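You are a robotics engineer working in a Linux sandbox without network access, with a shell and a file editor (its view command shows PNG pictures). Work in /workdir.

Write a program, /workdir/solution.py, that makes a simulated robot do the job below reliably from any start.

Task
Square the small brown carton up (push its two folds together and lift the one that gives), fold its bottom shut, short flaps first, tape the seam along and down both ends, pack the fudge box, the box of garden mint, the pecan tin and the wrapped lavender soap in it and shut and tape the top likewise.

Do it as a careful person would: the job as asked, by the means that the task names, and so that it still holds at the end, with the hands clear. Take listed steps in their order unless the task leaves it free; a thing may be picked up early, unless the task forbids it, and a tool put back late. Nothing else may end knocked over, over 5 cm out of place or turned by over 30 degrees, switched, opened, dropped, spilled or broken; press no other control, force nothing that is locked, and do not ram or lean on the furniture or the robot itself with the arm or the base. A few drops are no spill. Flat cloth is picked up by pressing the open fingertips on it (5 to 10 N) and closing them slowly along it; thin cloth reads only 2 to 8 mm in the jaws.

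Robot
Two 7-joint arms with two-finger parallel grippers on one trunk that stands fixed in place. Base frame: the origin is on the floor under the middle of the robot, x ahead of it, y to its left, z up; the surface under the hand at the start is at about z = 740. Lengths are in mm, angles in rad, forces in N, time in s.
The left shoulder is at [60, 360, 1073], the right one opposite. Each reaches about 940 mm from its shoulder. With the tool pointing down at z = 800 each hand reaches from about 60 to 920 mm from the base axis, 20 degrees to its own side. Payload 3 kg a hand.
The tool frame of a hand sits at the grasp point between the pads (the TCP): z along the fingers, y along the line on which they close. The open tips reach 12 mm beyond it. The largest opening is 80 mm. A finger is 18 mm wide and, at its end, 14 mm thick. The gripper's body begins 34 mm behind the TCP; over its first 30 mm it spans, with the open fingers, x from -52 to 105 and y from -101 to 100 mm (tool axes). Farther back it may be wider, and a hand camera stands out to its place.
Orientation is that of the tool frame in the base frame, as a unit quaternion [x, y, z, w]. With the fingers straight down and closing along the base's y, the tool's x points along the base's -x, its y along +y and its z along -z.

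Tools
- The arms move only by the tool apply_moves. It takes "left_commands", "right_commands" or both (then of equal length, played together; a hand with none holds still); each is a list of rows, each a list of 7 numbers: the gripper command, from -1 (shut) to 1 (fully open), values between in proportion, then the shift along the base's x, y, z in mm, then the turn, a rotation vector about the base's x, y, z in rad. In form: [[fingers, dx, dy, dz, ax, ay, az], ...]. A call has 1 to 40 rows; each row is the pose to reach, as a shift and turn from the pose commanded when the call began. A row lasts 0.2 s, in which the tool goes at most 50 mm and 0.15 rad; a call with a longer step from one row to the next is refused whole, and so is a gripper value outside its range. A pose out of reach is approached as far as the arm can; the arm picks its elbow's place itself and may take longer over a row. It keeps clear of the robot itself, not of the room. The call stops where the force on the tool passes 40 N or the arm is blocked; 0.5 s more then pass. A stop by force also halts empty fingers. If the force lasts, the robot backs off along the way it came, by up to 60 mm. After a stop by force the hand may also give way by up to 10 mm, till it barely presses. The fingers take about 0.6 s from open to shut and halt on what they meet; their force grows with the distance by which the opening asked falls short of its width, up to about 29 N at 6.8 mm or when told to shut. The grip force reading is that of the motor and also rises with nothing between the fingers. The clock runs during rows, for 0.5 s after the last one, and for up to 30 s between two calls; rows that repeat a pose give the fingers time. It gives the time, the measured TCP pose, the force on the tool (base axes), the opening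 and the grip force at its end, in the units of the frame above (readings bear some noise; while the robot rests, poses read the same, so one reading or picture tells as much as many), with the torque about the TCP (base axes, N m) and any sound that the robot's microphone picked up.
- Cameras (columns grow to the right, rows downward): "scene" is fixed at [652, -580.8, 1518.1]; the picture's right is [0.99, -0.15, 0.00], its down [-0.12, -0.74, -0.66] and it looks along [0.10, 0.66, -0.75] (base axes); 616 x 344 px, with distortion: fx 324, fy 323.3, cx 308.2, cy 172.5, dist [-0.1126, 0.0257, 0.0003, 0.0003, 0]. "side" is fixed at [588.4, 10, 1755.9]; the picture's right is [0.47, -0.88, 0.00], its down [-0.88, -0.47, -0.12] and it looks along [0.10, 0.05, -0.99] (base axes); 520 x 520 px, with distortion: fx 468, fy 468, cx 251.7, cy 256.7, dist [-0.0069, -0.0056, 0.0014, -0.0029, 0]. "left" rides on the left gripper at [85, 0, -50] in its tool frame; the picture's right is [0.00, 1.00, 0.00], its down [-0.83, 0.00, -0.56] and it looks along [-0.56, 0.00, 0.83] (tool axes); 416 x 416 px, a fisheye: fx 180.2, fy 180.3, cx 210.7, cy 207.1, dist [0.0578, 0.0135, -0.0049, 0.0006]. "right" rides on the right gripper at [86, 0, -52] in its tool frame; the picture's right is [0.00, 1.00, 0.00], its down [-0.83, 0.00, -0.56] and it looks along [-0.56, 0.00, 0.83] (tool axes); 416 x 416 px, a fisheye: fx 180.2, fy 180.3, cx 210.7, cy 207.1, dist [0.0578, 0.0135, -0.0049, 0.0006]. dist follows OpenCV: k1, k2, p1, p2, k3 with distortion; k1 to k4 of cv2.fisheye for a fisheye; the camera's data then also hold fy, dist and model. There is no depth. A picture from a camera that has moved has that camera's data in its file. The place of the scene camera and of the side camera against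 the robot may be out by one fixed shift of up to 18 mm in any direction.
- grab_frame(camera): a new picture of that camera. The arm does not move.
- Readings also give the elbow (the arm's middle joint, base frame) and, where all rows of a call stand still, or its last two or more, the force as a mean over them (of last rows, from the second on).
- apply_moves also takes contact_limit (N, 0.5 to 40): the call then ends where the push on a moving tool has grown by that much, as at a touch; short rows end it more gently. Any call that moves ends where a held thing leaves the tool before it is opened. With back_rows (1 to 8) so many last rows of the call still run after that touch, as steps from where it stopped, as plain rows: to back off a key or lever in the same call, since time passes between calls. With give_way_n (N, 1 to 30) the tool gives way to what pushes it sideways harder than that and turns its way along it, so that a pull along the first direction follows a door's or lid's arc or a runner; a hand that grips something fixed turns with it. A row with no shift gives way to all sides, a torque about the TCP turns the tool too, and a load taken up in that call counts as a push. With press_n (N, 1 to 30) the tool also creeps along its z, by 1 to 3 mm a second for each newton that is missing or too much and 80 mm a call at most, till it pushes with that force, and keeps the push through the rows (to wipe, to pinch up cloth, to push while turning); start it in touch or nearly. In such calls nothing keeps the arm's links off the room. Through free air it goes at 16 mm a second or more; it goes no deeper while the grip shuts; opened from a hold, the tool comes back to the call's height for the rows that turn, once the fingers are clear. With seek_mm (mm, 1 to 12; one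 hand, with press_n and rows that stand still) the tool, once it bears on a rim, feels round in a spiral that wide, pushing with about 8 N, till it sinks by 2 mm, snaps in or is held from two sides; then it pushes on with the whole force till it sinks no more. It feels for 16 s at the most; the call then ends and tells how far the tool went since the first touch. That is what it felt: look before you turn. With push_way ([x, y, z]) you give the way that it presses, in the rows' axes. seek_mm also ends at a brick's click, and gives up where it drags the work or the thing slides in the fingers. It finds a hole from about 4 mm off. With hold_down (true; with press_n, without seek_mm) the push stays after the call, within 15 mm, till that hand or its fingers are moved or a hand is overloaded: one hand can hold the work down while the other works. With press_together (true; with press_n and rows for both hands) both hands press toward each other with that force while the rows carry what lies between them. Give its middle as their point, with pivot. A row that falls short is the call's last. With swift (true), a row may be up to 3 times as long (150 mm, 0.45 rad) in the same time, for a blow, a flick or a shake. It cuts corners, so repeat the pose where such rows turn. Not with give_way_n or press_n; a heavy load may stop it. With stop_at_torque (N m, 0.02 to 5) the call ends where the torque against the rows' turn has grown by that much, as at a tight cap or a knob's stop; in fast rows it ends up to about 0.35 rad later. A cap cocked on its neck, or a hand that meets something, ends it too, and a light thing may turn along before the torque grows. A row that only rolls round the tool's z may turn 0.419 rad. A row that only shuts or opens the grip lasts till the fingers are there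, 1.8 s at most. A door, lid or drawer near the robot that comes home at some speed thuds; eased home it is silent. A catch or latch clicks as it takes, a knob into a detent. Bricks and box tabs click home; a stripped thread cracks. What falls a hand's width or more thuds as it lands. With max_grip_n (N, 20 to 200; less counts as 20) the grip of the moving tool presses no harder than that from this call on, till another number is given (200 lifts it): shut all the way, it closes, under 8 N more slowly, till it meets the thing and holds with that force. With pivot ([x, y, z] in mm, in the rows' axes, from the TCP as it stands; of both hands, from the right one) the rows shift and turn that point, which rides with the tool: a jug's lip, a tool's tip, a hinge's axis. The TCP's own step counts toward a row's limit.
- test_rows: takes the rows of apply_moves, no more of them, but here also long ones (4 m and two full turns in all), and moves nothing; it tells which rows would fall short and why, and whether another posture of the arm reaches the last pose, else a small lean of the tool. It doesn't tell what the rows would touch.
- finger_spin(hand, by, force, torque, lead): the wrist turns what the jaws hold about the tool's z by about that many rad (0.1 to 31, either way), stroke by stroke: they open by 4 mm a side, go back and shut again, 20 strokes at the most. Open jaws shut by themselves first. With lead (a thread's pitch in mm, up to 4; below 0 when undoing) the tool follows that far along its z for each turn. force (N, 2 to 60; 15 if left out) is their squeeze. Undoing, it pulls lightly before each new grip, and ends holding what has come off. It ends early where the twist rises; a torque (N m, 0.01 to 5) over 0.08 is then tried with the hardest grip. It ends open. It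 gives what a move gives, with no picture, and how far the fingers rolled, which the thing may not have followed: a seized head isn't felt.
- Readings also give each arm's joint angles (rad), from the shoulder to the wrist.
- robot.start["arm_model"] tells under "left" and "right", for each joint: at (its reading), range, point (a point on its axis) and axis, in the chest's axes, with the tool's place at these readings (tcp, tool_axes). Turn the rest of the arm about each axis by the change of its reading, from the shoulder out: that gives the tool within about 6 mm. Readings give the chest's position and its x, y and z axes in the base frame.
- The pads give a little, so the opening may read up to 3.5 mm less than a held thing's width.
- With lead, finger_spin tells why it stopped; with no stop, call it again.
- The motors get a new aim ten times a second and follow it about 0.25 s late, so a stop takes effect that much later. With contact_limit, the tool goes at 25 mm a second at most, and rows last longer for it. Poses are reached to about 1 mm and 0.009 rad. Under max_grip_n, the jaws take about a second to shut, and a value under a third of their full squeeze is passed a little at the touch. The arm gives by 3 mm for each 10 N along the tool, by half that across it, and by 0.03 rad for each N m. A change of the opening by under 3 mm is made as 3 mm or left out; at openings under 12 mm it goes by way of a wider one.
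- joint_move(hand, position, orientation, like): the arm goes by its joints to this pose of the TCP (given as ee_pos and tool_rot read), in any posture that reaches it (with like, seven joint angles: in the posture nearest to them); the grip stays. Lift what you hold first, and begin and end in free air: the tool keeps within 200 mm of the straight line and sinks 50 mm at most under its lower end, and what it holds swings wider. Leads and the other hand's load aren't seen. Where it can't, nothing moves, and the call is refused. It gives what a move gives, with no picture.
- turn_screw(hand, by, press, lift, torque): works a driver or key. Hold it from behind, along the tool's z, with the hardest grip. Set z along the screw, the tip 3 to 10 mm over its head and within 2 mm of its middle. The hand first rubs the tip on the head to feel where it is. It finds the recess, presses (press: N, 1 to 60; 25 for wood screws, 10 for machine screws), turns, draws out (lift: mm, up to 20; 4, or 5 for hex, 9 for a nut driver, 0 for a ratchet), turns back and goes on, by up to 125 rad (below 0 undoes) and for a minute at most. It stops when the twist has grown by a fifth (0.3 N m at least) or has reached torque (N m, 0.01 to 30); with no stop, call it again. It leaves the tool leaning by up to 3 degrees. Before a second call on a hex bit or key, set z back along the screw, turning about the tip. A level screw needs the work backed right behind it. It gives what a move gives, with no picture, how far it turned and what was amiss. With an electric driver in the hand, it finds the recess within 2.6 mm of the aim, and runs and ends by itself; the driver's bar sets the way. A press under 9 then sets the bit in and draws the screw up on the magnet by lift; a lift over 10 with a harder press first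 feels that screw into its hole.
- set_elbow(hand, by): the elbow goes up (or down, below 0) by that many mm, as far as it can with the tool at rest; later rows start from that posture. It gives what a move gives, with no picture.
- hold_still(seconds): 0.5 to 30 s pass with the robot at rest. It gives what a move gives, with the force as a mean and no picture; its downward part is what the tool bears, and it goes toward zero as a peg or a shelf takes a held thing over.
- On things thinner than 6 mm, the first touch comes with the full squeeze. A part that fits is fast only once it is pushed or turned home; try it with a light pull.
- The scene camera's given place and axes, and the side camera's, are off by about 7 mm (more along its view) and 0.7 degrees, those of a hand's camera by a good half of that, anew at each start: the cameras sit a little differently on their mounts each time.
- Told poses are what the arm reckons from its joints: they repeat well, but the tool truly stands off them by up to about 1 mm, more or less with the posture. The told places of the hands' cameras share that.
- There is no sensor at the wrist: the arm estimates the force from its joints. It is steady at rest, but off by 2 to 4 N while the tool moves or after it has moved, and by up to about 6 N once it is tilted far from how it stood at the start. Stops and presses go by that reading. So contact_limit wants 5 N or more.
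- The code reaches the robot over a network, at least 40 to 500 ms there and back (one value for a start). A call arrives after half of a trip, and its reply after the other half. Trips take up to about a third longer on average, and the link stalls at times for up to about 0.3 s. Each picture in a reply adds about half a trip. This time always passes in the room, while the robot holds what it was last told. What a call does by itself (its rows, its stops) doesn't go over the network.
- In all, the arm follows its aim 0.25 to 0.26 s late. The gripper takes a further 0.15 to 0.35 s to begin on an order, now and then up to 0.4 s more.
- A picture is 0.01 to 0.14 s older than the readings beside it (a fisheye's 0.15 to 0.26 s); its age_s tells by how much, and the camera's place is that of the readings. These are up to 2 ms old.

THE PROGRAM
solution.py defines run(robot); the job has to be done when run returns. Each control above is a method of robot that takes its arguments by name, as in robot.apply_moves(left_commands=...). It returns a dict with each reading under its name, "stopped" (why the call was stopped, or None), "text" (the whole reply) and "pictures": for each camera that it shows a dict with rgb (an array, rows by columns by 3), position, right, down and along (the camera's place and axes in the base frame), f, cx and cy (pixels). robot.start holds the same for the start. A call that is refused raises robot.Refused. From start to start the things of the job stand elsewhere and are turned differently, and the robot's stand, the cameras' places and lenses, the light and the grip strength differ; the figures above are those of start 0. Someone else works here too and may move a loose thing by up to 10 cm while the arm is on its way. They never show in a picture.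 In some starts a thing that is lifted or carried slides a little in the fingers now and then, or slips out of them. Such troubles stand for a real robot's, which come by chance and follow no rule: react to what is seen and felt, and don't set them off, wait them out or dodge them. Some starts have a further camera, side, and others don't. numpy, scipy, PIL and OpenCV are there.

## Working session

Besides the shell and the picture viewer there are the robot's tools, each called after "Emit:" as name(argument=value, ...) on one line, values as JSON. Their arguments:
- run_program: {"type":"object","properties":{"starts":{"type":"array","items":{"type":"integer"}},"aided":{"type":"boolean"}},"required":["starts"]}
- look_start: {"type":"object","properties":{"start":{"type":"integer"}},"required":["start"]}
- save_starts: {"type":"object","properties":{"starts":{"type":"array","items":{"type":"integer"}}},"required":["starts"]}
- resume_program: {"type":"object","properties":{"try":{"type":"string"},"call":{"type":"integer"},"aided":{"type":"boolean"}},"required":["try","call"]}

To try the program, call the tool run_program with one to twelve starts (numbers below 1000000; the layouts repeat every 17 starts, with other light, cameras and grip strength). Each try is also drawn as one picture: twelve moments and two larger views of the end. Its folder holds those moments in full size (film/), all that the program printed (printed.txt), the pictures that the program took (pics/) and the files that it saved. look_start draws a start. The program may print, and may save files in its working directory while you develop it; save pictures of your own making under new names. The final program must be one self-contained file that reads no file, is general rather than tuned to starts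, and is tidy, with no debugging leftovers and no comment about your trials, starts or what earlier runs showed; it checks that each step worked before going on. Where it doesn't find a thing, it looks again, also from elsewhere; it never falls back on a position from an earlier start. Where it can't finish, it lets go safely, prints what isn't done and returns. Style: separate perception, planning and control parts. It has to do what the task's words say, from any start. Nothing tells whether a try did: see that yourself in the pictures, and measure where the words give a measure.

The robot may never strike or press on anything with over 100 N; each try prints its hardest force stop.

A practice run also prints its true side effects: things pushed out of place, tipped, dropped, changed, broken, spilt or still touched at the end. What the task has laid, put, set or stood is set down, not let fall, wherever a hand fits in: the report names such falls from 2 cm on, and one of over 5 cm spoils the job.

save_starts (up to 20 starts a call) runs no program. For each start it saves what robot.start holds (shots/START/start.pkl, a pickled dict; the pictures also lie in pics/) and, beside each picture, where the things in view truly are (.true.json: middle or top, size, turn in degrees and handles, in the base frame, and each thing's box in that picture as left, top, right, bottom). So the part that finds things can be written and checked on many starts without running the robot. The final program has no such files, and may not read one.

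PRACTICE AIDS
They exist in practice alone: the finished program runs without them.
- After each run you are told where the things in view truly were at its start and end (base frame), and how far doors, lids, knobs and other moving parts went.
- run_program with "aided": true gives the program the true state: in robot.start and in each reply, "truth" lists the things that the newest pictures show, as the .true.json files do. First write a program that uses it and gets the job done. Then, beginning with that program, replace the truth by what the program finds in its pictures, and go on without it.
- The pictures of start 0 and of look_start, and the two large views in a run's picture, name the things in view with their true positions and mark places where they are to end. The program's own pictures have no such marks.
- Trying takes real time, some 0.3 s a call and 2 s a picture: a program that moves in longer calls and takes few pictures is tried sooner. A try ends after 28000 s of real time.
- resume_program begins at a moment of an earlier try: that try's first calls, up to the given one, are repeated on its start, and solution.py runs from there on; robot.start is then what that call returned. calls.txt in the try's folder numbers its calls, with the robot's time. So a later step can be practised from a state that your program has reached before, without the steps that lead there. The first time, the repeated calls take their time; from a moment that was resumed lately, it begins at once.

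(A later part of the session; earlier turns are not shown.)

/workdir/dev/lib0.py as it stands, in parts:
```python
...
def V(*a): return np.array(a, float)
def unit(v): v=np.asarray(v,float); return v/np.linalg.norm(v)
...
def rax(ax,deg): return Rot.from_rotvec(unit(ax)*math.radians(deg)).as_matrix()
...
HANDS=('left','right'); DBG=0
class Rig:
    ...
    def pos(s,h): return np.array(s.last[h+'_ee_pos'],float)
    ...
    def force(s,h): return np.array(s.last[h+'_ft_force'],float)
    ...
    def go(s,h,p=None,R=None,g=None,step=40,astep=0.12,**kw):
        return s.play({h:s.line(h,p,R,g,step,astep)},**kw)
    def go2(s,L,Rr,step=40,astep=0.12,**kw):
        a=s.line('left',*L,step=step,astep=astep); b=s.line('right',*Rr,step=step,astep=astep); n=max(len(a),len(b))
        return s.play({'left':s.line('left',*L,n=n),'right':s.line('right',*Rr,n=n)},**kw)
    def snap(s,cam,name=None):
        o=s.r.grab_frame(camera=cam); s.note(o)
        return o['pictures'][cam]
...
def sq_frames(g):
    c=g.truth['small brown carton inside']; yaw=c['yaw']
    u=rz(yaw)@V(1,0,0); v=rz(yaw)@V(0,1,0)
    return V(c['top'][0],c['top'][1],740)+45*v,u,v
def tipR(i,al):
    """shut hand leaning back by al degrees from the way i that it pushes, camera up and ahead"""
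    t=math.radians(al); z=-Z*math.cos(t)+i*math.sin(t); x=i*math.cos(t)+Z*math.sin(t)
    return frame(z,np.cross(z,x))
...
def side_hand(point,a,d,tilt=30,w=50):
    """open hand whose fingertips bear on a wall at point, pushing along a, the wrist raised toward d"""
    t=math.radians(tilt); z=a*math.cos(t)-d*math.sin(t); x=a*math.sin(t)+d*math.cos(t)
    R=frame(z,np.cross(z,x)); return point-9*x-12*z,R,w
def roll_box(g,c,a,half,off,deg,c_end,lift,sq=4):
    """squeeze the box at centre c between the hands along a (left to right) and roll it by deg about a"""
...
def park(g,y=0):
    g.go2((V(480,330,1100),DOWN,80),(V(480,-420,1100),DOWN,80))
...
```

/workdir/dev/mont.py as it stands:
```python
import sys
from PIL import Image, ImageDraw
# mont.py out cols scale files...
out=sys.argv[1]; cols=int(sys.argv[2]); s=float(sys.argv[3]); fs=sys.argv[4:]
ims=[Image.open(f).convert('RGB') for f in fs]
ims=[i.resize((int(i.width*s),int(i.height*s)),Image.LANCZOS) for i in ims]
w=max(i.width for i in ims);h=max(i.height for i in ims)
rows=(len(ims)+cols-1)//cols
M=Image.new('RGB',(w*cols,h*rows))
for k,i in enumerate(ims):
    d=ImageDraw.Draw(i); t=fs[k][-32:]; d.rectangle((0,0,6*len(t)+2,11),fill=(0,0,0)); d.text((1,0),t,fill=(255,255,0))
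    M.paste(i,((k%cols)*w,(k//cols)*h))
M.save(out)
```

Emit:
resume_program(try="019_start8", call=25, aided=true)

```text
start 8: the program crashed; ended at 53 s after 1 calls; force stops 0; side effects: none; picture: runs/021_start8/film.png
truly, at the start (base frame, mm): small brown carton middle [624.0, -102.0, 742.0], turned -88.0 degrees; fudge box middle [643.0, 136.0, 760.0], turned 53.0 degrees; small brown carton inside top [579.0, -103.0, 818.0], turned -88.0 degrees; box of garden mint middle [564.0, 197.0, 764.0], turned 53.0 degrees; pecan tin middle [702.0, 213.0, 763.0], turned 53.0 degrees; wrapped lavender soap middle [626.0, 271.0, 757.0], turned 53.0 degrees; small brown carton front bottom flap middle [535.0, -104.0, 742.0], turned to 0.0 degrees (shut 90.0, open 0.0); small brown carton left bottom flap middle [538.0, -74.0, 748.0], turned to 0.0 degrees (shut 90.0, open 0.0); small brown carton back bottom flap middle [539.0, -254.0, 751.0], turned to 0.0 degrees (shut 90.0, open 0.0); wooden gift tray middle [631.0, 202.0, 745.0], turned 53.0 degrees; small brown carton left wall middle [623.0, -71.0, 748.0], turned to 2.0 degrees (shut 90.0, open 0.0); small brown carton back wall middle [628.0, -251.0, 751.0], turned to 178.0 degrees (shut 90.0, open 0.0); small brown carton right bottom flap middle [543.0, -284.0, 744.0], turned to -0.0 degrees (shut 90.0, open 0.0); small brown carton right wall middle [628.0, -282.0, 744.0], turned to 2.0 degrees (shut 90.0, open 0.0); small brown carton left top flap middle [708.0, -69.0, 748.0], turned to 0.0 degrees (shut 90.0, open 0.0); small brown carton front top flap middle [712.0, -99.0, 742.0], turned to 0.0 degrees (shut 90.0, open 0.0)
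truly, at the end (base frame, mm): small brown carton middle [632.0, -239.0, 742.0], turned -88.0 degrees; fudge box middle [643.0, 136.0, 760.0], turned 53.0 degrees; box of garden mint middle [564.0, 197.0, 764.0], turned 53.0 degrees; pecan tin middle [702.0, 213.0, 763.0], turned 53.0 degrees; wrapped lavender soap middle [626.0, 271.0, 757.0], turned 53.0 degrees; small brown carton back wall middle [632.0, -252.0, 895.0], turned to 94.8 degrees (shut 90.0, open 0.0); small brown carton left wall middle [629.0, -139.0, 819.0], turned to 85.2 degrees (shut 90.0, open 0.0); small brown carton left bottom flap middle [544.0, -141.0, 819.0], turned to 0.0 degrees (shut 90.0, open 0.0); small brown carton back bottom flap middle [543.0, -254.0, 895.0], turned to 0.0 degrees (shut 90.0, open 0.0); small brown carton right wall middle [635.0, -352.0, 818.0], turned to 85.2 degrees (shut 90.0, open 0.0); small brown carton left top flap middle [713.0, -136.0, 819.0], turned to 0.0 degrees (shut 90.0, open 0.0); small brown carton back top flap middle [721.0, -249.0, 895.0], turned to 0.0 degrees (shut 90.0, open 0.0); small brown carton right bottom flap middle [550.0, -355.0, 818.0], turned to -0.0 degrees (shut 90.0, open 0.0); small brown carton right top flap middle [720.0, -350.0, 818.0], turned to -0.0 degrees (shut 90.0, open 0.0); blue tape gun middle [665.0, -482.0, 769.0], turned -3.0 degrees; small brown carton front bottom flap middle [543.0, -242.0, 742.0], turned to 0.0 degrees (shut 90.0, open 0.0)
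truly, parts that move: small brown carton front bottom flap turns from 90 (shut) to 0 (open) degrees: 0 at the start, 0 to 0 on the way, 0 at the end; small brown carton left bottom flap turns from 90 (shut) to 0 (open) degrees: 0 at the start, 0 to 0 on the way, 0 at the end; small brown carton back bottom flap turns from 90 (shut) to 0 (open) degrees: 0 at the start, 0 to 0 on the way, 0 at the end; small brown carton left wall turns from 90 (shut) to 0 (open) degrees: 2 at the start, 2 to 85.2 on the way, 85.2 at the end; small brown carton back wall turns from 90 (shut) to 0 (open) degrees: 178 at the start, 94.8 to 178 on the way, 94.8 at the end; small brown carton right bottom flap turns from 90 (shut) to 0 (open) degrees: -0 at the start, -0 to -0 on the way, -0 at the end; small brown carton right wall turns from 90 (shut) to 0 (open) degrees: 2 at the start, 2 to 85.2 on the way, 85.2 at the end; small brown carton left top flap turns from 90 (shut) to 0 (open) degrees: 0 at the start, 0 to 0 on the way, 0 at the end
Traceback (most recent call last):
  File "solution.py", line 192, in run
    g=Rig(robot); g.snap('side'); O,u,v=sq_frames(g)
                                        ~~~~~~~~~^^^
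  File "solution.py", line 118, in sq_frames
    c=g.truth['small brown carton inside']; yaw=c['yaw']
      ~~~~~~~^^^^^^^^^^^^^^^^^^^^^^^^^^^^^
KeyError: 'small brown carton inside'
```

```bash
cd /workdir; cat >> dev/lib0.py <<'E'
def box_fit(T):
    """centre, axes (u,v,w) and wall angle from the true parts"""
    N='small brown carton'; th=90
    for n in ('left','right','back'):
        if N+' %s wall'%n in T: th=T[N+' %s wall'%n]['now']; th=180-th if n=='back' else th
    t=math.radians(th); e=V(math.cos(t),0,math.sin(t)); n=V(math.sin(t),0,-math.cos(t))
    mid={'front':-75*e-1.75*Z,'back':75*e+1.75*Z,'left':V(-105,0,0)-1.75*n,'right':V(105,0,0)+1.75*n}
    A=[];B=[]
    for s,m in mid.items():
        k=N if s=='front' else N+' %s wall'%s
        if k in T: A.append(m); B.append(T[k]['centre'])
        for end,sg in (('bottom',-1),('top',1)):
            k=N+' %s %s flap'%(s,end)
            if k in T: A.append(m+V(0,sg*(50.5 if s in('front','back') else 47),0)); B.append(T[k]['pivot'])
    A=np.array(A,float);B=np.array(B,float)
    if len(A)<3: return None
    Q=Rot.align_vectors(B-B.mean(0),A-A.mean(0))[0].as_matrix()
    return B.mean(0)-Q@A.mean(0),Q,th
def look_box(g,cams=('side','scene')):
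    T={}
    for c in cams:
        g.snap(c); T.update({t['name']:t for t in g.cur})
    g.cur=list(T.values()); return box_fit(T)
def ang(g,tag='',cam=None,hands='lr'):
    if cam: look_box(g,(cam,) if isinstance(cam,str) else cam)
    T={t['name']:t for t in g.cur}; b=box_fit(T)
    def a(n):
        n='small brown carton '+n
        return '%.0f'%(T[n]['now']+0.001) if n in T else '?'
    s='B '+','.join(a(n+' bottom flap') for n in ('left','right','front','back'))+' T '+','.join(a(n+' top flap') for n in ('left','right','front','back'))
    if b: s='W%.1f '%b[2]+s+' c%s u%.0f/%.0f v%.0f'%(np.round(b[0]).astype(int).tolist(),math.degrees(math.atan2(b[1][1,0],b[1][0,0])),math.degrees(math.asin(b[1][2,0])),math.degrees(math.asin(np.clip(b[1][2,1],-1,1))))
    hs=''.join(f" |{h[0]} {np.round(g.pos(h)).astype(int).tolist()} F{np.round(g.force(h)).astype(int).tolist()}" for h in HANDS if h[0] in hands)
    print('[%s]'%tag,(s+hs).replace(', ',','))
E
cat > dev/e7.py <<'E'
DBG=1
def run(robot):
    g=Rig(robot); c,Q,th=look_box(g); u=Q[:,0]; u[2]=0; u=unit(u)
    roll_box(g,c,u,108.5,Z*25,-90,V(640,-150,740+126.5),85,sq=7)
    park(g); ang(g,'stood',('side','scene'))
E
cat dev/lib0.py dev/e7.py > solution.py
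```

```text
(no output)
```

Emit:
resume_program(try="019_start8", call=25, aided=true)

```text
start 8: the program ran to its end; ended at 77 s after 16 calls; force stops 0; side effects: none; picture: runs/022_start8/film.png
truly, at the start (base frame, mm): small brown carton middle [624.0, -102.0, 742.0], turned -88.0 degrees; fudge box middle [643.0, 136.0, 760.0], turned 53.0 degrees; small brown carton inside top [579.0, -103.0, 818.0], turned -88.0 degrees; box of garden mint middle [564.0, 197.0, 764.0], turned 53.0 degrees; pecan tin middle [702.0, 213.0, 763.0], turned 53.0 degrees; wrapped lavender soap middle [626.0, 271.0, 757.0], turned 53.0 degrees; small brown carton front bottom flap middle [535.0, -104.0, 742.0], turned to 0.0 degrees (shut 90.0, open 0.0); small brown carton left bottom flap middle [538.0, -74.0, 748.0], turned to 0.0 degrees (shut 90.0, open 0.0); small brown carton back bottom flap middle [539.0, -254.0, 751.0], turned to 0.0 degrees (shut 90.0, open 0.0); wooden gift tray middle [631.0, 202.0, 745.0], turned 53.0 degrees; small brown carton left wall middle [623.0, -71.0, 748.0], turned to 2.0 degrees (shut 90.0, open 0.0); small brown carton back wall middle [628.0, -251.0, 751.0], turned to 178.0 degrees (shut 90.0, open 0.0); small brown carton right bottom flap middle [543.0, -284.0, 744.0], turned to -0.0 degrees (shut 90.0, open 0.0); small brown carton right wall middle [628.0, -282.0, 744.0], turned to 2.0 degrees (shut 90.0, open 0.0); small brown carton left top flap middle [708.0, -69.0, 748.0], turned to 0.0 degrees (shut 90.0, open 0.0); small brown carton front top flap middle [712.0, -99.0, 742.0], turned to 0.0 degrees (shut 90.0, open 0.0)
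truly, at the end (base frame, mm): small brown carton middle [600.0, -31.0, 742.0], turned -67.0 degrees; fudge box middle [630.0, 172.0, 760.0], turned 44.0 degrees; small brown carton inside top [559.0, -48.0, 818.0], turned -67.0 degrees; box of garden mint middle [561.0, 245.0, 764.0], turned 44.0 degrees; pecan tin middle [700.0, 239.0, 763.0], turned 44.0 degrees; wrapped lavender soap middle [634.0, 308.0, 757.0], turned 44.0 degrees; lid middle [650.0, 560.0, 1010.0], turned 90.0 degrees; water bottle middle [650.0, 560.0, 906.0], turned 90.0 degrees; small brown carton back bottom flap middle [554.0, -150.0, 864.0], turned to 0.1 degrees (shut 90.0, open 0.0); small brown carton right bottom flap middle [580.0, -204.0, 802.0], turned to 1.1 degrees (shut 90.0, open 0.0); wooden gift tray middle [628.0, 240.0, 745.0], turned 44.0 degrees; blue tape gun middle [665.0, -482.0, 769.0], turned -3.0 degrees; pill dish middle [370.0, 580.0, 810.0], turned 0.0 degrees; small brown carton back wall middle [636.0, -116.0, 864.0], turned to 128.0 degrees (shut 90.0, open 0.0); small brown carton right wall middle [659.0, -172.0, 802.0], turned to 52.0 degrees (shut 90.0, open 0.0); small brown carton left wall middle [577.0, 25.0, 804.0], turned to 52.0 degrees (shut 90.0, open 0.0)
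truly, parts that move: small brown carton front bottom flap turns from 90 (shut) to 0 (open) degrees: 0 at the start, 0 to 0 on the way, 0 at the end; small brown carton left bottom flap turns from 90 (shut) to 0 (open) degrees: 0 at the start, 0 to 0 on the way, 0 at the end; small brown carton back bottom flap turns from 90 (shut) to 0 (open) degrees: 0 at the start, 0 to 0.1 on the way, 0.1 at the end; small brown carton left wall turns from 90 (shut) to 0 (open) degrees: 2 at the start, 2 to 85.2 on the way, 52 at the end; small brown carton back wall turns from 90 (shut) to 0 (open) degrees: 178 at the start, 94.8 to 178 on the way, 128 at the end; small brown carton right bottom flap turns from 90 (shut) to 0 (open) degrees: -0 at the start, -0 to 1.1 on the way, 1.1 at the end; small brown carton right wall turns from 90 (shut) to 0 (open) degrees: 2 at the start, 2 to 85.2 on the way, 52 at the end; small brown carton left top flap turns from 90 (shut) to 0 (open) degrees: 0 at the start, 0 to 1.6 on the way, 1.6 at the end
[hold] W69.7 B 0,1,0,0 T 0,0,0,? c[631,-246,847] u-84/16 v0 |l [629,-127,842] F[1,1,-2] |r [637,-363,842] F[2,-4,1]
[roll 0] W66.5 B 0,1,?,0 T 0,0,1,0 c[632,-229,859] u-77/14 v-8 |l [632,-123,927] F[0,-1,0] |r [639,-357,927] F[1,-3,0]
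   err (array([-0.4,  0.3,  0.5]), array([0. , 0.2, 0.1])) (array([-0.2, -1.1,  0.4]), array([ 0.3,  0. , -0. ]))
[roll 4] W64.7 B 0,1,?,0 T 0,0,1,0 c[630,-201,857] u-79/11 v-11 |l [643,-99,921] F[-1,-1,0] |r [650,-332,920] F[2,-3,0]
   err (array([-0.5,  0.2,  0.7]), array([ 0.2,  0.3, -0.4])) (array([-0.1, -0.3,  0.3]), array([-0.1,  0.2, -0. ]))
[roll 8] W69.9 B 0,1,?,0 T 0,0,1,0 c[633,-170,814] u-76/-0 v0 |l [651,-76,910] F[-1,-4,0] |r [659,-307,911] F[2,-2,3]
   err (array([-1.2, -0.7, -0.3]), array([-0.1,  0.3, -0.2])) (array([-0.1,  0.5,  0.2]), array([-0.2,  0. ,  0. ]))
[roll 12] W57.9 B 0,1,?,0 T 1,0,1,0 c[627,-140,807] u-76/-0 v-0 |l [658,-50,899] F[-1,-3,1] |r [666,-283,899] F[2,-3,2]
   err (array([ 0.2,  0.6, -0. ]), array([-0.2, -0. ,  0.1])) (array([ 0.7,  0.1, -0.5]), array([-0.1,  0.2,  0.2]))
[roll 16] W47.4 B 0,1,?,0 T 1,0,1,0 c[618,-113,799] u-75/0 v0 |l [660,-32,890] F[-2,-3,0] |r [667,-265,890] F[2,-2,2]
   err (array([-0.6,  0.4,  0.1]), array([-0.1, -0. ,  0.1])) (array([ 0.1,  0.4, -0.4]), array([-0. ,  0.2,  0.2]))
[down] W35.4 B 0,1,?,0 T 2,0,0,0 c[615,-105,787] u-75/-0 v-0 |l [660,-34,867] F[-1,-5,3] |r [668,-266,867] F[3,-5,6]
[stood] W52.0 B ?,1,?,0 T 2,?,?,? c[618,-73,803] u-67/0 v-0 |l [481,330,1100] F[0,0,0] |r [480,-420,1100] F[-1,1,-1]
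```

```bash
cd /workdir; cat > dev/e8.py <<'E'
def run(robot):
    g=Rig(robot); g.go('left',V(560,400,1050)); h='right'
    def fit(): return box_fit({t['name']:t for t in g.cur})[0]
    for name,xy,al,w,z in (('table',(800,-230),0,0,740),('table',(800,-230),45,0,740),('card',(624,-160),0,0,752),('card',(624,-160),45,0,752),('card',(624,-160),45,50,752)):
        R=tipR(V(0,1,0),al); low=12*math.cos(math.radians(al))+9*math.sin(math.radians(al))
        g.go(h,V(*xy,z+low+50),R,w); g.go(h,V(*xy,z+low+3)); g.snap('side'); f0=g.force(h)
        g.go(h,V(*xy,z+low-7.5),step=3); out=[g.force(h)-f0]; c0=fit()
        for dx,dy in ((0,-25),(0,0),(-25,0),(0,0)):
            g.go(h,V(xy[0]+dx,xy[1]+dy,z+low-7.5),step=3); out+=[g.force(h)-f0,np.round(fit()-c0)[:2]]
        print(name,al,w,*out); g.go(h,V(*xy,z+low+50))
E
cat dev/lib0.py dev/e8.py > solution.py
```

```text
(no output)
```

Emit:
run_program(starts=[8], aided=true)

```text
start 8: the program ran to its end; ended at 79 s after 46 calls; force stops 1, the hardest at 40 N; side effects: none; picture: runs/023_start8/film.png
truly, at the start (base frame, mm): small brown carton middle [624.0, -102.0, 742.0], turned -88.0 degrees; fudge box middle [643.0, 136.0, 760.0], turned 53.0 degrees; small brown carton inside top [579.0, -103.0, 818.0], turned -88.0 degrees; box of garden mint middle [564.0, 197.0, 764.0], turned 53.0 degrees; pecan tin middle [702.0, 213.0, 763.0], turned 53.0 degrees; wrapped lavender soap middle [626.0, 271.0, 757.0], turned 53.0 degrees; small brown carton front bottom flap middle [535.0, -104.0, 742.0], turned to 0.0 degrees (shut 90.0, open 0.0); small brown carton left bottom flap middle [538.0, -74.0, 748.0], turned to 0.0 degrees (shut 90.0, open 0.0); small brown carton back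 bottom flap middle [539.0, -254.0, 751.0], turned to 0.0 degrees (shut 90.0, open 0.0); wooden gift tray middle [631.0, 202.0, 745.0], turned 53.0 degrees; small brown carton left wall middle [623.0, -71.0, 748.0], turned to 2.0 degrees (shut 90.0, open 0.0); small brown carton back wall middle [628.0, -251.0, 751.0], turned to 178.0 degrees (shut 90.0, open 0.0); small brown carton right bottom flap middle [543.0, -284.0, 744.0], turned to -0.0 degrees (shut 90.0, open 0.0); small brown carton right wall middle [628.0, -282.0, 744.0], turned to 2.0 degrees (shut 90.0, open 0.0); small brown carton left top flap middle [708.0, -69.0, 748.0], turned to 0.0 degrees (shut 90.0, open 0.0); small brown carton front top flap middle [712.0, -99.0, 742.0], turned to 0.0 degrees (shut 90.0, open 0.0)
truly, at the end (base frame, mm): small brown carton middle [623.0, -98.0, 742.0], turned -88.0 degrees; fudge box middle [643.0, 136.0, 760.0], turned 53.0 degrees; small brown carton inside top [578.0, -99.0, 818.0], turned -88.0 degrees; box of garden mint middle [564.0, 197.0, 764.0], turned 53.0 degrees; pecan tin middle [702.0, 213.0, 763.0], turned 53.0 degrees; wrapped lavender soap middle [626.0, 271.0, 757.0], turned 53.0 degrees; small brown carton back wall middle [627.0, -248.0, 751.0], turned to 178.0 degrees (shut 90.0, open 0.0); small brown carton left wall middle [622.0, -68.0, 748.0], turned to 2.0 degrees (shut 90.0, open 0.0); small brown carton front bottom flap middle [534.0, -100.0, 742.0], turned to 0.0 degrees (shut 90.0, open 0.0); small brown carton front top flap middle [711.0, -95.0, 742.0], turned to 0.0 degrees (shut 90.0, open 0.0); small brown carton right wall middle [627.0, -278.0, 744.0], turned to 2.0 degrees (shut 90.0, open 0.0); small brown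 carton back bottom flap middle [538.0, -250.0, 751.0], turned to 0.0 degrees (shut 90.0, open 0.0); small brown carton back top flap middle [715.0, -245.0, 751.0], turned to 0.0 degrees (shut 90.0, open 0.0); small brown carton left bottom flap middle [537.0, -70.0, 748.0], turned to 0.0 degrees (shut 90.0, open 0.0); small brown carton left top flap middle [707.0, -65.0, 748.0], turned to 0.0 degrees (shut 90.0, open 0.0); small brown carton right bottom flap middle [543.0, -280.0, 744.0], turned to -0.0 degrees (shut 90.0, open 0.0)
truly, parts that move: small brown carton front bottom flap turns from 90 (shut) to 0 (open) degrees: 0 at the start, 0 to 0 on the way, 0 at the end; small brown carton left bottom flap turns from 90 (shut) to 0 (open) degrees: 0 at the start, 0 to 0 on the way, 0 at the end; small brown carton back bottom flap turns from 90 (shut) to 0 (open) degrees: 0 at the start, 0 to 0 on the way, 0 at the end; small brown carton left wall turns from 90 (shut) to 0 (open) degrees: 2 at the start, 2 to 2 on the way, 2 at the end; small brown carton back wall turns from 90 (shut) to 0 (open) degrees: 178 at the start, 178 to 178 on the way, 178 at the end; small brown carton right bottom flap turns from 90 (shut) to 0 (open) degrees: -0 at the start, -0 to -0 on the way, -0 at the end; small brown carton right wall turns from 90 (shut) to 0 (open) degrees: 2 at the start, 2 to 2 on the way, 2 at the end; small brown carton left top flap turns from 90 (shut) to 0 (open) degrees: 0 at the start, 0 to 0 on the way, 0 at the end
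   STOP stopped in row 5 (right hand): the force on the tool passed its limit at 40 N (the readings are from
table 0 0 [-6.5 -1.1 13.3] [ 0.1 10.4  9.8] [0. 0.] [ -0.4 -10.3  11.5] [0. 0.] [ 9.2 -0.2  7.7] [ 0. -0.] [-0.1  0.2  1.9] [-0. -0.]
table 45 0 [-6.9  0.1 15.5] [-1.9 11.1 11.9] [0. 0.] [-1.5 -9.1 11.2] [0. 0.] [10.6 -1.2 11.1] [ 0. -0.] [-7.4 -3.6 13. ] [0. 0.]
card 0 0 [-4.8 -1.6 15. ] [-1.4  7.1 12.9] [  2. -21.] [-2.1 -6.2 12.6] [ 3. -2.] [ 5.7  1.3 12. ] [-19.   0.] [-7.8 -0.1 15.9] [-0.  2.]
card 45 0 [-5.8 -0.6 21.7] [-1.   8.9 19.2] [  2. -20.] [ 0.2 -6.6 19.4] [ 3. -5.] [ 8.4  2.  17.9] [-20.  -2.] [-7.7  1.  20.8] [-1. -0.]
card 45 50 [-5.1 -1.4 21.7] [ 1.1  6.8 18.7] [  1. -19.] [ 0.1 -7.9 18. ] [ 2. -3.] [ 8.5  0.8 18.3] [-20.   1.] [-6.4 -0.1 21.4] [-1.  3.]
```

```bash
cd /workdir; cat > dev/e7.py <<'E'
def run(robot):
    g=Rig(robot); c,Q,th=look_box(g); u=Q[:,0]; u[2]=0; a=unit(u); ang(g,'0')
    d=rax(a,45)@Z; off=Z*25; half=108.5
    def hands(c,gap): return [side_hand(c+(off+s*a*(half+gap)),-s*a,d) for s in (-1,1)]
    g.go2(*hands(c+Z*90,30)); ang(g,'a'); g.go2(*hands(c,20)); ang(g,'b','side')
    for gap in (4,0,-2,-4,-5,-6,-7):
        g.go2(*hands(c,gap),step=2); ang(g,gap)
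        if gap in (0,-5): g.snap('side'); g.snap('left'); g.snap('right')
    robot.hold_still(seconds=3); ang(g,'3s','side')
E
cat dev/lib0.py dev/e7.py > solution.py
```

```text
(no output)
```

Emit:
resume_program(try="019_start8", call=25, aided=true)

```text
start 8: the program ran to its end; ended at 70 s after 20 calls; force stops 0; side effects: cp carton right is still touched; cp carton left is still touched; cp carton right bottom is still touched; picture: runs/024_start8/film.png
truly, at the start (base frame, mm): small brown carton middle [624.0, -102.0, 742.0], turned -88.0 degrees; fudge box middle [643.0, 136.0, 760.0], turned 53.0 degrees; small brown carton inside top [579.0, -103.0, 818.0], turned -88.0 degrees; box of garden mint middle [564.0, 197.0, 764.0], turned 53.0 degrees; pecan tin middle [702.0, 213.0, 763.0], turned 53.0 degrees; wrapped lavender soap middle [626.0, 271.0, 757.0], turned 53.0 degrees; small brown carton front bottom flap middle [535.0, -104.0, 742.0], turned to 0.0 degrees (shut 90.0, open 0.0); small brown carton left bottom flap middle [538.0, -74.0, 748.0], turned to 0.0 degrees (shut 90.0, open 0.0); small brown carton back bottom flap middle [539.0, -254.0, 751.0], turned to 0.0 degrees (shut 90.0, open 0.0); wooden gift tray middle [631.0, 202.0, 745.0], turned 53.0 degrees; small brown carton left wall middle [623.0, -71.0, 748.0], turned to 2.0 degrees (shut 90.0, open 0.0); small brown carton back wall middle [628.0, -251.0, 751.0], turned to 178.0 degrees (shut 90.0, open 0.0); small brown carton right bottom flap middle [543.0, -284.0, 744.0], turned to -0.0 degrees (shut 90.0, open 0.0); small brown carton right wall middle [628.0, -282.0, 744.0], turned to 2.0 degrees (shut 90.0, open 0.0); small brown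 carton left top flap middle [708.0, -69.0, 748.0], turned to 0.0 degrees (shut 90.0, open 0.0); small brown carton front top flap middle [712.0, -99.0, 742.0], turned to 0.0 degrees (shut 90.0, open 0.0)
truly, at the end (base frame, mm): small brown carton middle [630.0, -241.0, 770.0], turned -84.0 degrees; fudge box middle [643.0, 136.0, 760.0], turned 53.0 degrees; small brown carton inside top [584.0, -225.0, 844.0], turned -84.0 degrees; box of garden mint middle [564.0, 197.0, 764.0], turned 53.0 degrees; pecan tin middle [702.0, 213.0, 763.0], turned 53.0 degrees; wrapped lavender soap middle [626.0, 271.0, 757.0], turned 53.0 degrees; small brown carton left wall middle [621.0, -143.0, 818.0], turned to 70.2 degrees (shut 90.0, open 0.0); small brown carton right wall middle [641.0, -348.0, 874.0], turned to 70.2 degrees (shut 90.0, open 0.0); small brown carton left top flap middle [705.0, -135.0, 818.0], turned to 0.0 degrees (shut 90.0, open 0.0); small brown carton right bottom flap middle [556.0, -356.0, 874.0], turned to 1.0 degrees (shut 90.0, open 0.0); small brown carton right top flap middle [725.0, -340.0, 874.0], turned to -0.0 degrees (shut 90.0, open 0.0); small brown carton left bottom flap middle [536.0, -152.0, 818.0], turned to 0.0 degrees (shut 90.0, open 0.0); small brown carton back wall middle [631.0, -251.0, 923.0], turned to 109.8 degrees (shut 90.0, open 0.0); blue tape gun middle [665.0, -482.0, 769.0], turned -3.0 degrees; small brown carton front top flap middle [719.0, -232.0, 770.0], turned to 0.1 degrees (shut 90.0, open 0.0); small brown carton back bottom flap middle [543.0, -260.0, 923.0], turned to 0.0 degrees (shut 90.0, open 0.0)
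truly, parts that move: small brown carton front bottom flap turns from 90 (shut) to 0 (open) degrees: 0 at the start, 0 to 0 on the way, 0 at the end; small brown carton left bottom flap turns from 90 (shut) to 0 (open) degrees: 0 at the start, 0 to 0 on the way, 0 at the end; small brown carton back bottom flap turns from 90 (shut) to 0 (open) degrees: 0 at the start, 0 to 0 on the way, 0 at the end; small brown carton left wall turns from 90 (shut) to 0 (open) degrees: 2 at the start, 2 to 87.4 on the way, 70.2 at the end; small brown carton back wall turns from 90 (shut) to 0 (open) degrees: 178 at the start, 92.6 to 178 on the way, 109.8 at the end; small brown carton right bottom flap turns from 90 (shut) to 0 (open) degrees: -0 at the start, -0 to 1 on the way, 1 at the end; small brown carton right wall turns from 90 (shut) to 0 (open) degrees: 2 at the start, 2 to 87.4 on the way, 70.2 at the end; small brown carton left top flap turns from 90 (shut) to 0 (open) degrees: 0 at the start, 0 to 0 on the way, 0 at the end
[0] W85.2 B 0,0,0,0 T 0,0,?,0 c[632,-245,819] u-88/-0 v0 |l [623,-64,906] F[0,-2,0] |r [632,-343,962] F[0,-1,0]
[a] W85.2 B 0,0,?,0 T 0,0,0,0 c[632,-245,819] u-88/-0 v0 |l [628,-92,932] F[-1,-4,-1] |r [638,-399,932] F[2,-1,0]
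[b] W85.2 B 0,0,?,0 T 0,0,0,0 c[632,-245,819] u-88/-0 v0 |l [629,-103,842] F[0,-2,-1] |r [637,-389,842] F[2,0,1]
[4] W85.3 B 0,0,?,0 T 0,0,0,0 c[632,-245,818] u-88/-0 v0 |l [629,-118,842] F[0,-1,-2] |r [637,-373,843] F[3,-1,1]
[0] W87.3 B 0,0,?,0 T 0,0,0,0 c[628,-244,819] u-86/-0 v0 |l [629,-121,842] F[0,-1,-1] |r [637,-369,842] F[1,-2,1]
[-2] W87.4 B 0,0,?,0 T 0,0,?,0 c[628,-245,819] u-86/-0 v-0 |l [629,-122,842] F[-1,4,0] |r [637,-369,842] F[2,-6,1]
[-4] W87.4 B 0,0,?,0 T 0,0,?,0 c[627,-245,819] u-86/0 v-0 |l [630,-122,842] F[-1,5,0] |r [637,-369,842] F[2,-8,1]
[-5] W87.4 B 0,0,?,0 T 0,0,?,0 c[626,-245,820] u-87/1 v0 |l [630,-122,842] F[-1,7,-1] |r [637,-369,842] F[2,-11,0]
[-6] W86.9 B 0,0,?,0 T 0,0,?,0 c[625,-246,822] u-87/2 v-0 |l [631,-122,842] F[-1,9,0] |r [637,-369,843] F[3,-13,0]
[-7] W70.6 B 0,1,0,0 T 0,0,0,? c[631,-246,846] u-84/15 v0 |l [630,-127,842] F[0,2,0] |r [636,-364,843] F[3,-5,2]
[3s] W70.2 B 0,1,0,0 T 0,0,0,? c[631,-246,846] u-84/16 v0 |l [630,-127,842] F[0,2,0] |r [636,-364,843] F[3,-5,2]
```

```bash
cd /workdir; ls runs/024_start8/pics/*.png; python dev/mont.py v/a.png 3 1.1 $(ls runs/024_start8/pics/*.png | tail -4) 
```

```text
runs/024_start8/pics/036_side.png
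runs/024_start8/pics/037_scene.png
runs/024_start8/pics/040_side.png
runs/024_start8/pics/044_side.png
runs/024_start8/pics/045_left.png
runs/024_start8/pics/046_right.png
runs/024_start8/pics/050_side.png
runs/024_start8/pics/051_left.png
runs/024_start8/pics/052_right.png
runs/024_start8/pics/057_side.png
```

View /workdir/v/a.png

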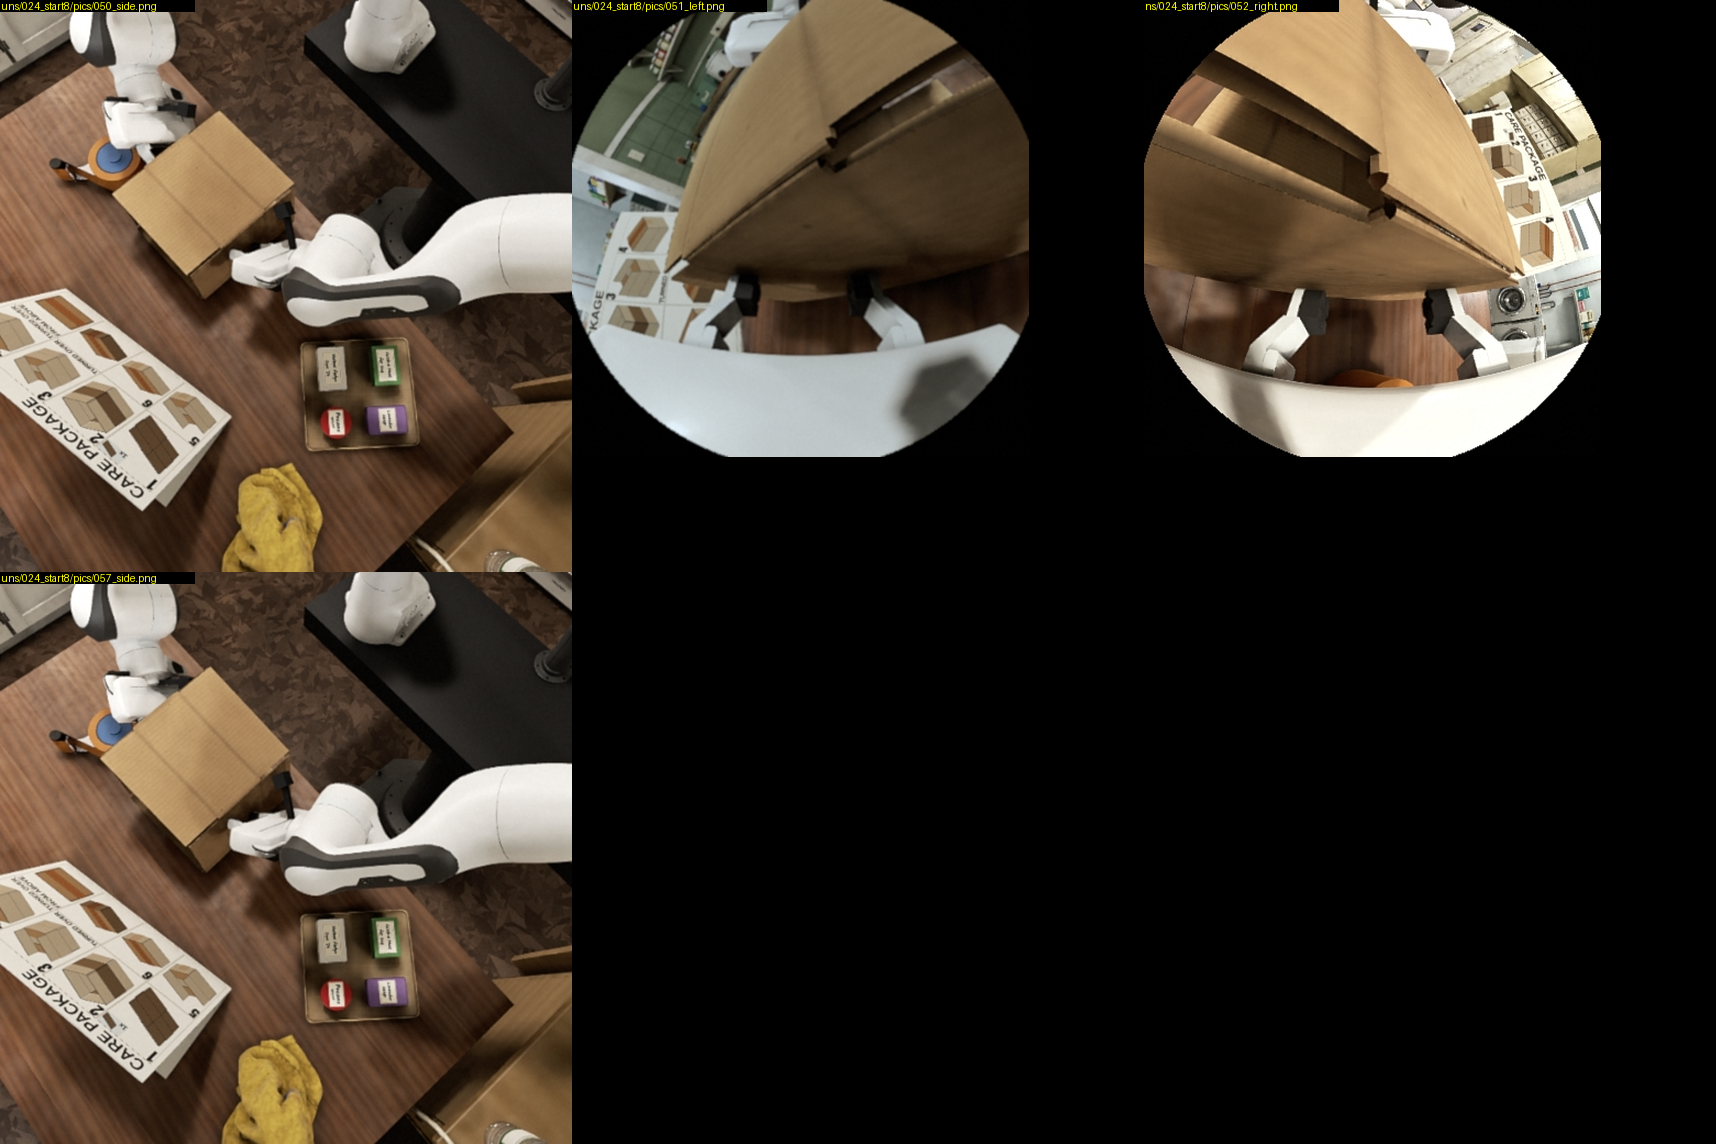

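```bash
cd /workdir; cat > dev/e7.py <<'E'
def run(robot):
    g=Rig(robot); half=108.5
    for tilt,w,roll,up in ((20,0,0,10),(20,50,0,10),(0,50,0,35),(10,50,45,35)):
        c,Q,th=look_box(g); u=Q[:,0]; u[2]=0; a=unit(u); print(tilt,w,roll)
        d=rax(a,roll)@Z; off=Z*up
        def hands(c,gap): return [side_hand(c+(off+s*a*(half+gap)),-s*a,d,tilt,w) for s in (-1,1)]
        g.go2(*hands(c+Z*90,30)); g.go2(*hands(c,20)); g.go2(*hands(c,-6),step=4); ang(g,'hold',hands='r')
        g.go2(*hands(c+Z*30,-6),step=6); ang(g,'lift',hands='r'); robot.hold_still(seconds=2); ang(g,'2s','side',hands='r')
        g.go2(*hands(c,-6),step=6); g.go2(*hands(c,20),step=5); g.go2(*hands(c+Z*90,30))
E
cat dev/lib0.py dev/e7.py > solution.py
```

```text
(no output)
```

Emit:
resume_program(try="019_start8", call=25, aided=true)

```text
start 8: the program ran to its end; ended at 114 s after 44 calls; force stops 0; side effects: none; picture: runs/025_start8/film.png
truly, at the start (base frame, mm): small brown carton middle [624.0, -102.0, 742.0], turned -88.0 degrees; fudge box middle [643.0, 136.0, 760.0], turned 53.0 degrees; small brown carton inside top [579.0, -103.0, 818.0], turned -88.0 degrees; box of garden mint middle [564.0, 197.0, 764.0], turned 53.0 degrees; pecan tin middle [702.0, 213.0, 763.0], turned 53.0 degrees; wrapped lavender soap middle [626.0, 271.0, 757.0], turned 53.0 degrees; small brown carton front bottom flap middle [535.0, -104.0, 742.0], turned to 0.0 degrees (shut 90.0, open 0.0); small brown carton left bottom flap middle [538.0, -74.0, 748.0], turned to 0.0 degrees (shut 90.0, open 0.0); small brown carton back bottom flap middle [539.0, -254.0, 751.0], turned to 0.0 degrees (shut 90.0, open 0.0); wooden gift tray middle [631.0, 202.0,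 745.0], turned 53.0 degrees; small brown carton left wall middle [623.0, -71.0, 748.0], turned to 2.0 degrees (shut 90.0, open 0.0); small brown carton back wall middle [628.0, -251.0, 751.0], turned to 178.0 degrees (shut 90.0, open 0.0); small brown carton right bottom flap middle [543.0, -284.0, 744.0], turned to -0.0 degrees (shut 90.0, open 0.0); small brown carton right wall middle [628.0, -282.0, 744.0], turned to 2.0 degrees (shut 90.0, open 0.0); small brown carton left top flap middle [708.0, -69.0, 748.0], turned to 0.0 degrees (shut 90.0, open 0.0); small brown carton front top flap middle [712.0, -99.0, 742.0], turned to 0.0 degrees (shut 90.0, open 0.0)
truly, at the end (base frame, mm): fudge box middle [643.0, 136.0, 760.0], turned 53.0 degrees; small brown carton inside top [582.0, -93.0, 818.0], turned -87.0 degrees; box of garden mint middle [564.0, 197.0, 764.0], turned 53.0 degrees; pecan tin middle [702.0, 213.0, 763.0], turned 53.0 degrees; wrapped lavender soap middle [626.0, 271.0, 757.0], turned 53.0 degrees; small brown carton left wall middle [624.0, -44.0, 790.0], turned to 36.6 degrees (shut 90.0, open 0.0); small brown carton left top flap middle [709.0, -39.0, 790.0], turned to 0.0 degrees (shut 90.0, open 0.0); small brown carton left bottom flap middle [540.0, -49.0, 789.0], turned to 0.9 degrees (shut 90.0, open 0.0); small brown carton back wall middle [634.0, -210.0, 835.0], turned to 143.4 degrees (shut 90.0, open 0.0); small brown carton right wall middle [637.0, -256.0, 787.0], turned to 36.6 degrees (shut 90.0, open 0.0); small brown carton right bottom flap middle [552.0, -261.0, 787.0], turned to 0.3 degrees (shut 90.0, open 0.0); small brown carton right top flap middle [722.0, -251.0, 787.0], turned to -0.0 degrees (shut 90.0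, open 0.0); small brown carton back bottom flap middle [545.0, -215.0, 835.0], turned to 0.1 degrees (shut 90.0, open 0.0); small brown carton back top flap middle [723.0, -205.0, 835.0], turned to 0.0 degrees (shut 90.0, open 0.0); small brown carton front top flap middle [716.0, -85.0, 742.0], turned to 0.0 degrees (shut 90.0, open 0.0); small brown carton front bottom flap middle [538.0, -95.0, 742.0], turned to 0.0 degrees (shut 90.0, open 0.0)
truly, parts that move: small brown carton front bottom flap turns from 90 (shut) to 0 (open) degrees: 0 at the start, 0 to 0 on the way, 0 at the end; small brown carton left bottom flap turns from 90 (shut) to 0 (open) degrees: 0 at the start, 0 to 1 on the way, 0.9 at the end; small brown carton back bottom flap turns from 90 (shut) to 0 (open) degrees: 0 at the start, 0 to 0.1 on the way, 0.1 at the end; small brown carton left wall turns from 90 (shut) to 0 (open) degrees: 2 at the start, 2 to 85.2 on the way, 36.6 at the end; small brown carton back wall turns from 90 (shut) to 0 (open) degrees: 178 at the start, 94.8 to 178 on the way, 143.4 at the end; small brown carton right bottom flap turns from 90 (shut) to 0 (open) degrees: -0 at the start, -0 to 0.3 on the way, 0.3 at the end; small brown carton right wall turns from 90 (shut) to 0 (open) degrees: 2 at the start, 2 to 85.2 on the way, 36.6 at the end; small brown carton left top flap turns from 90 (shut) to 0 (open) degrees: 0 at the start, 0 to 0 on the way, 0 at the end
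20 0 0
[hold] W66.3 B 0,0,0,? T 0,0,0,0 c[632,-247,835] u-88/10 v-0 |r [635,-363,824] F[3,-3,2]
[lift] W65.1 B 0,0,0,0 T 0,0,?,0 c[632,-239,834] u-88/10 v0 |r [636,-362,855] F[3,-2,1]
[2s] W64.8 B 0,0,0,0 T 0,0,?,0 c[632,-239,834] u-88/10 v0 |r [636,-362,855] F[3,-2,1]
20 50 0
[hold] W61.8 B 0,0,0,? T 0,0,0,0 c[632,-242,829] u-88/8 v-0 |r [636,-357,820] F[2,-5,1]
[lift] W62.5 B 0,0,0,0 T 0,0,0,0 c[632,-231,828] u-88/8 v0 |r [636,-357,850] F[1,-3,2]
[2s] W61.9 B 0,0,0,0 T 0,0,0,0 c[632,-231,830] u-88/8 v0 |r [636,-357,850] F[1,-3,2]
0 50 0
[hold] W37.3 B 0,0,0,0 T 0,0,0,0 c[633,-230,795] u-89/-8 v0 |r [636,-350,839] F[2,-4,3]
[lift] W48.6 B 0,0,0,0 T 0,0,?,0 c[633,-212,800] u-89/-0 v-0 |r [635,-350,869] F[3,-1,3]
[2s] W48.6 B 0,0,0,0 T 0,0,0,0 c[633,-212,800] u-89/-0 v-0 |r [635,-350,869] F[3,-1,3]
10 50 45
[hold] W17.9 B 1,0,0,0 T 0,0,0,0 c[631,-170,767] u-87/-0 v-0 |r [640,-314,834] F[2,-2,1]
[lift] W31.9 B 1,0,0,0 T 0,0,0,0 c[630,-162,784] u-87/0 v-0 |r [640,-313,864] F[2,-1,1]
[2s] W31.9 B 1,0,0,0 T 0,0,0,0 c[630,-162,784] u-87/0 v-0 |r [640,-313,864] F[2,-1,1]
```

```bash
cd /workdir; cat > dev/e8.py <<'E'
def run(robot):
    g=Rig(robot); g.go('left',V(560,400,1050)); h='right'; g.go(h,V(560,-400,1000)); g.snap('side'); O,u,v=sq_frames(g)
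    def fit(): return box_fit({t['name']:t for t in g.cur})[0]
    for name,a,b,al in (('lane',-30,10,0),('off',-80,10,0),('lane',-30,10,20),('back',90,10,20),('back',90,10,-20)):
        xy=(O+a*u+b*v)[:2]; z=747+min(5.2,(a+105)*0.035)
        R=tipR(V(0,1,0),al); low=12*math.cos(math.radians(al))+9*abs(math.sin(math.radians(al)))
        g.go(h,V(*xy,z+low+50),R,0); g.go(h,V(*xy,z+low+3)); f0=g.force(h)
        g.go(h,V(*xy,z+low-5),step=3); out=[g.force(h)-f0]; c0=fit()
        for dx,dy in ((-25,0),(0,0)):
            g.go(h,V(xy[0]+dx,xy[1]+dy,z+low-5),step=3); out+=[g.force(h)-f0,np.round(fit()-c0)[:2]]
        print(name,al,*out); g.go(h,V(*xy,z+low+50))
E
cat dev/lib0.py dev/e8.py > solution.py
```

```text
(no output)
```

Emit:
run_program(starts=[8], aided=true)

```text
start 8: the program ran to its end; ended at 54 s after 33 calls; force stops 0; side effects: none; picture: runs/026_start8/film.png
truly, at the start (base frame, mm): small brown carton middle [624.0, -102.0, 742.0], turned -88.0 degrees; fudge box middle [643.0, 136.0, 760.0], turned 53.0 degrees; small brown carton inside top [579.0, -103.0, 818.0], turned -88.0 degrees; box of garden mint middle [564.0, 197.0, 764.0], turned 53.0 degrees; pecan tin middle [702.0, 213.0, 763.0], turned 53.0 degrees; wrapped lavender soap middle [626.0, 271.0, 757.0], turned 53.0 degrees; small brown carton front bottom flap middle [535.0, -104.0, 742.0], turned to 0.0 degrees (shut 90.0, open 0.0); small brown carton left bottom flap middle [538.0, -74.0, 748.0], turned to 0.0 degrees (shut 90.0, open 0.0); small brown carton back bottom flap middle [539.0, -254.0, 751.0], turned to 0.0 degrees (shut 90.0, open 0.0); wooden gift tray middle [631.0, 202.0, 745.0], turned 53.0 degrees; small brown carton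 left wall middle [623.0, -71.0, 748.0], turned to 2.0 degrees (shut 90.0, open 0.0); small brown carton back wall middle [628.0, -251.0, 751.0], turned to 178.0 degrees (shut 90.0, open 0.0); small brown carton right bottom flap middle [543.0, -284.0, 744.0], turned to -0.0 degrees (shut 90.0, open 0.0); small brown carton right wall middle [628.0, -282.0, 744.0], turned to 2.0 degrees (shut 90.0, open 0.0); small brown carton left top flap middle [708.0, -69.0, 748.0], turned to 0.0 degrees (shut 90.0, open 0.0); small brown carton front top flap middle [712.0, -99.0, 742.0], turned to 0.0 degrees (shut 90.0, open 0.0)
truly, at the end (base frame, mm): small brown carton middle [625.0, -98.0, 742.0], turned -86.0 degrees; fudge box middle [643.0, 136.0, 760.0], turned 53.0 degrees; small brown carton inside top [581.0, -101.0, 818.0], turned -86.0 degrees; box of garden mint middle [564.0, 197.0, 764.0], turned 53.0 degrees; pecan tin middle [702.0, 213.0, 763.0], turned 53.0 degrees; wrapped lavender soap middle [626.0, 271.0, 757.0], turned 53.0 degrees; small brown carton back wall middle [634.0, -248.0, 751.0], turned to 178.0 degrees (shut 90.0, open 0.0); small brown carton right wall middle [636.0, -278.0, 744.0], turned to 2.0 degrees (shut 90.0, open 0.0); small brown carton back top flap middle [723.0, -242.0, 751.0], turned to 0.0 degrees (shut 90.0, open 0.0); small brown carton back bottom flap middle [546.0, -253.0, 751.0], turned to 0.0 degrees (shut 90.0, open 0.0); small brown carton right top flap middle [721.0, -272.0, 744.0], turned to -0.0 degrees (shut 90.0, open 0.0); small brown carton left wall middle [623.0, -68.0, 748.0], turned to 2.0 degrees (shut 90.0, open 0.0); small brown carton right bottom flap middle [552.0, -283.0, 744.0], turned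 to -0.0 degrees (shut 90.0, open 0.0); small brown carton front top flap middle [714.0, -92.0, 742.0], turned to 0.0 degrees (shut 90.0, open 0.0); small brown carton front bottom flap middle [536.0, -104.0, 742.0], turned to 0.0 degrees (shut 90.0, open 0.0); small brown carton left top flap middle [708.0, -63.0, 748.0], turned to 0.0 degrees (shut 90.0, open 0.0)
truly, parts that move: small brown carton front bottom flap turns from 90 (shut) to 0 (open) degrees: 0 at the start, 0 to 0 on the way, 0 at the end; small brown carton left bottom flap turns from 90 (shut) to 0 (open) degrees: 0 at the start, 0 to 0 on the way, 0 at the end; small brown carton back bottom flap turns from 90 (shut) to 0 (open) degrees: 0 at the start, 0 to 0 on the way, 0 at the end; small brown carton left wall turns from 90 (shut) to 0 (open) degrees: 2 at the start, 2 to 2 on the way, 2 at the end; small brown carton back wall turns from 90 (shut) to 0 (open) degrees: 178 at the start, 178 to 178 on the way, 178 at the end; small brown carton right bottom flap turns from 90 (shut) to 0 (open) degrees: -0 at the start, -0 to -0 on the way, -0 at the end; small brown carton right wall turns from 90 (shut) to 0 (open) degrees: 2 at the start, 2 to 2 on the way, 2 at the end; small brown carton left top flap turns from 90 (shut) to 0 (open) degrees: 0 at the start, 0 to 0 on the way, 0 at the end
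lane 0 [-4.2 -0.7  9.1] [4.6 0.3 6.7] [-20.  -1.] [-4.5  0.7  5.7] [1. 1.]
off 0 [-3.7 -1.5  9.1] [ 4.6 -1.2  7.5] [-17.  -0.] [-4.5 -0.5  9.9] [2. 1.]
lane 20 [-4.1 -3.   9.3] [ 3.  -0.9  7.6] [-19.  -0.] [-4.7  0.  10.1] [1. 1.]
back 20 [-4.5 -0.1 10.3] [3.3 0.3 8.3] [-22.  -0.] [-5.7  1.1 11.8] [-0.  0.]
back -20 [-5.  -1.7 11.8] [5.2 1.  9.8] [-21.   1.] [-5.3 -0.6 11.1] [-0.  1.]
```

```bash
cd /workdir; cat > dev/e7.py <<'E'
def run(robot):
    g=Rig(robot); half=108.5
    for tilt,up,dv in ((20,58,0),(20,5,0),(20,58,30),(50,58,0)):
        c,Q,th=look_box(g); u=Q[:,0]; u[2]=0; a=unit(u); v=np.cross(Z,a); print(tilt,up,dv)
        off=Z*up+a*up/math.tan(math.radians(th))+v*dv
        def hands(c,gap): return [side_hand(c+(off+s*a*(half+gap)),-s*a,Z,tilt,0) for s in (-1,1)]
        g.go2(*hands(c+Z*90,30)); g.go2(*hands(c,10)); g.go2(*hands(c,-2),step=3); ang(g,'hold',hands='r')
        g.go2(*hands(c+v*15,-2),step=5); ang(g,'v+15',hands='r')
        g.go2(*hands(c+v*15+Z*15,-2),step=5); ang(g,'z+15',hands='r')
        g.go2(*hands(c,-2),step=6); g.go2(*hands(c,20),step=5); g.go2(*hands(c+Z*90,30))
E
cat dev/lib0.py dev/e7.py > solution.py
```

```text
(no output)
```

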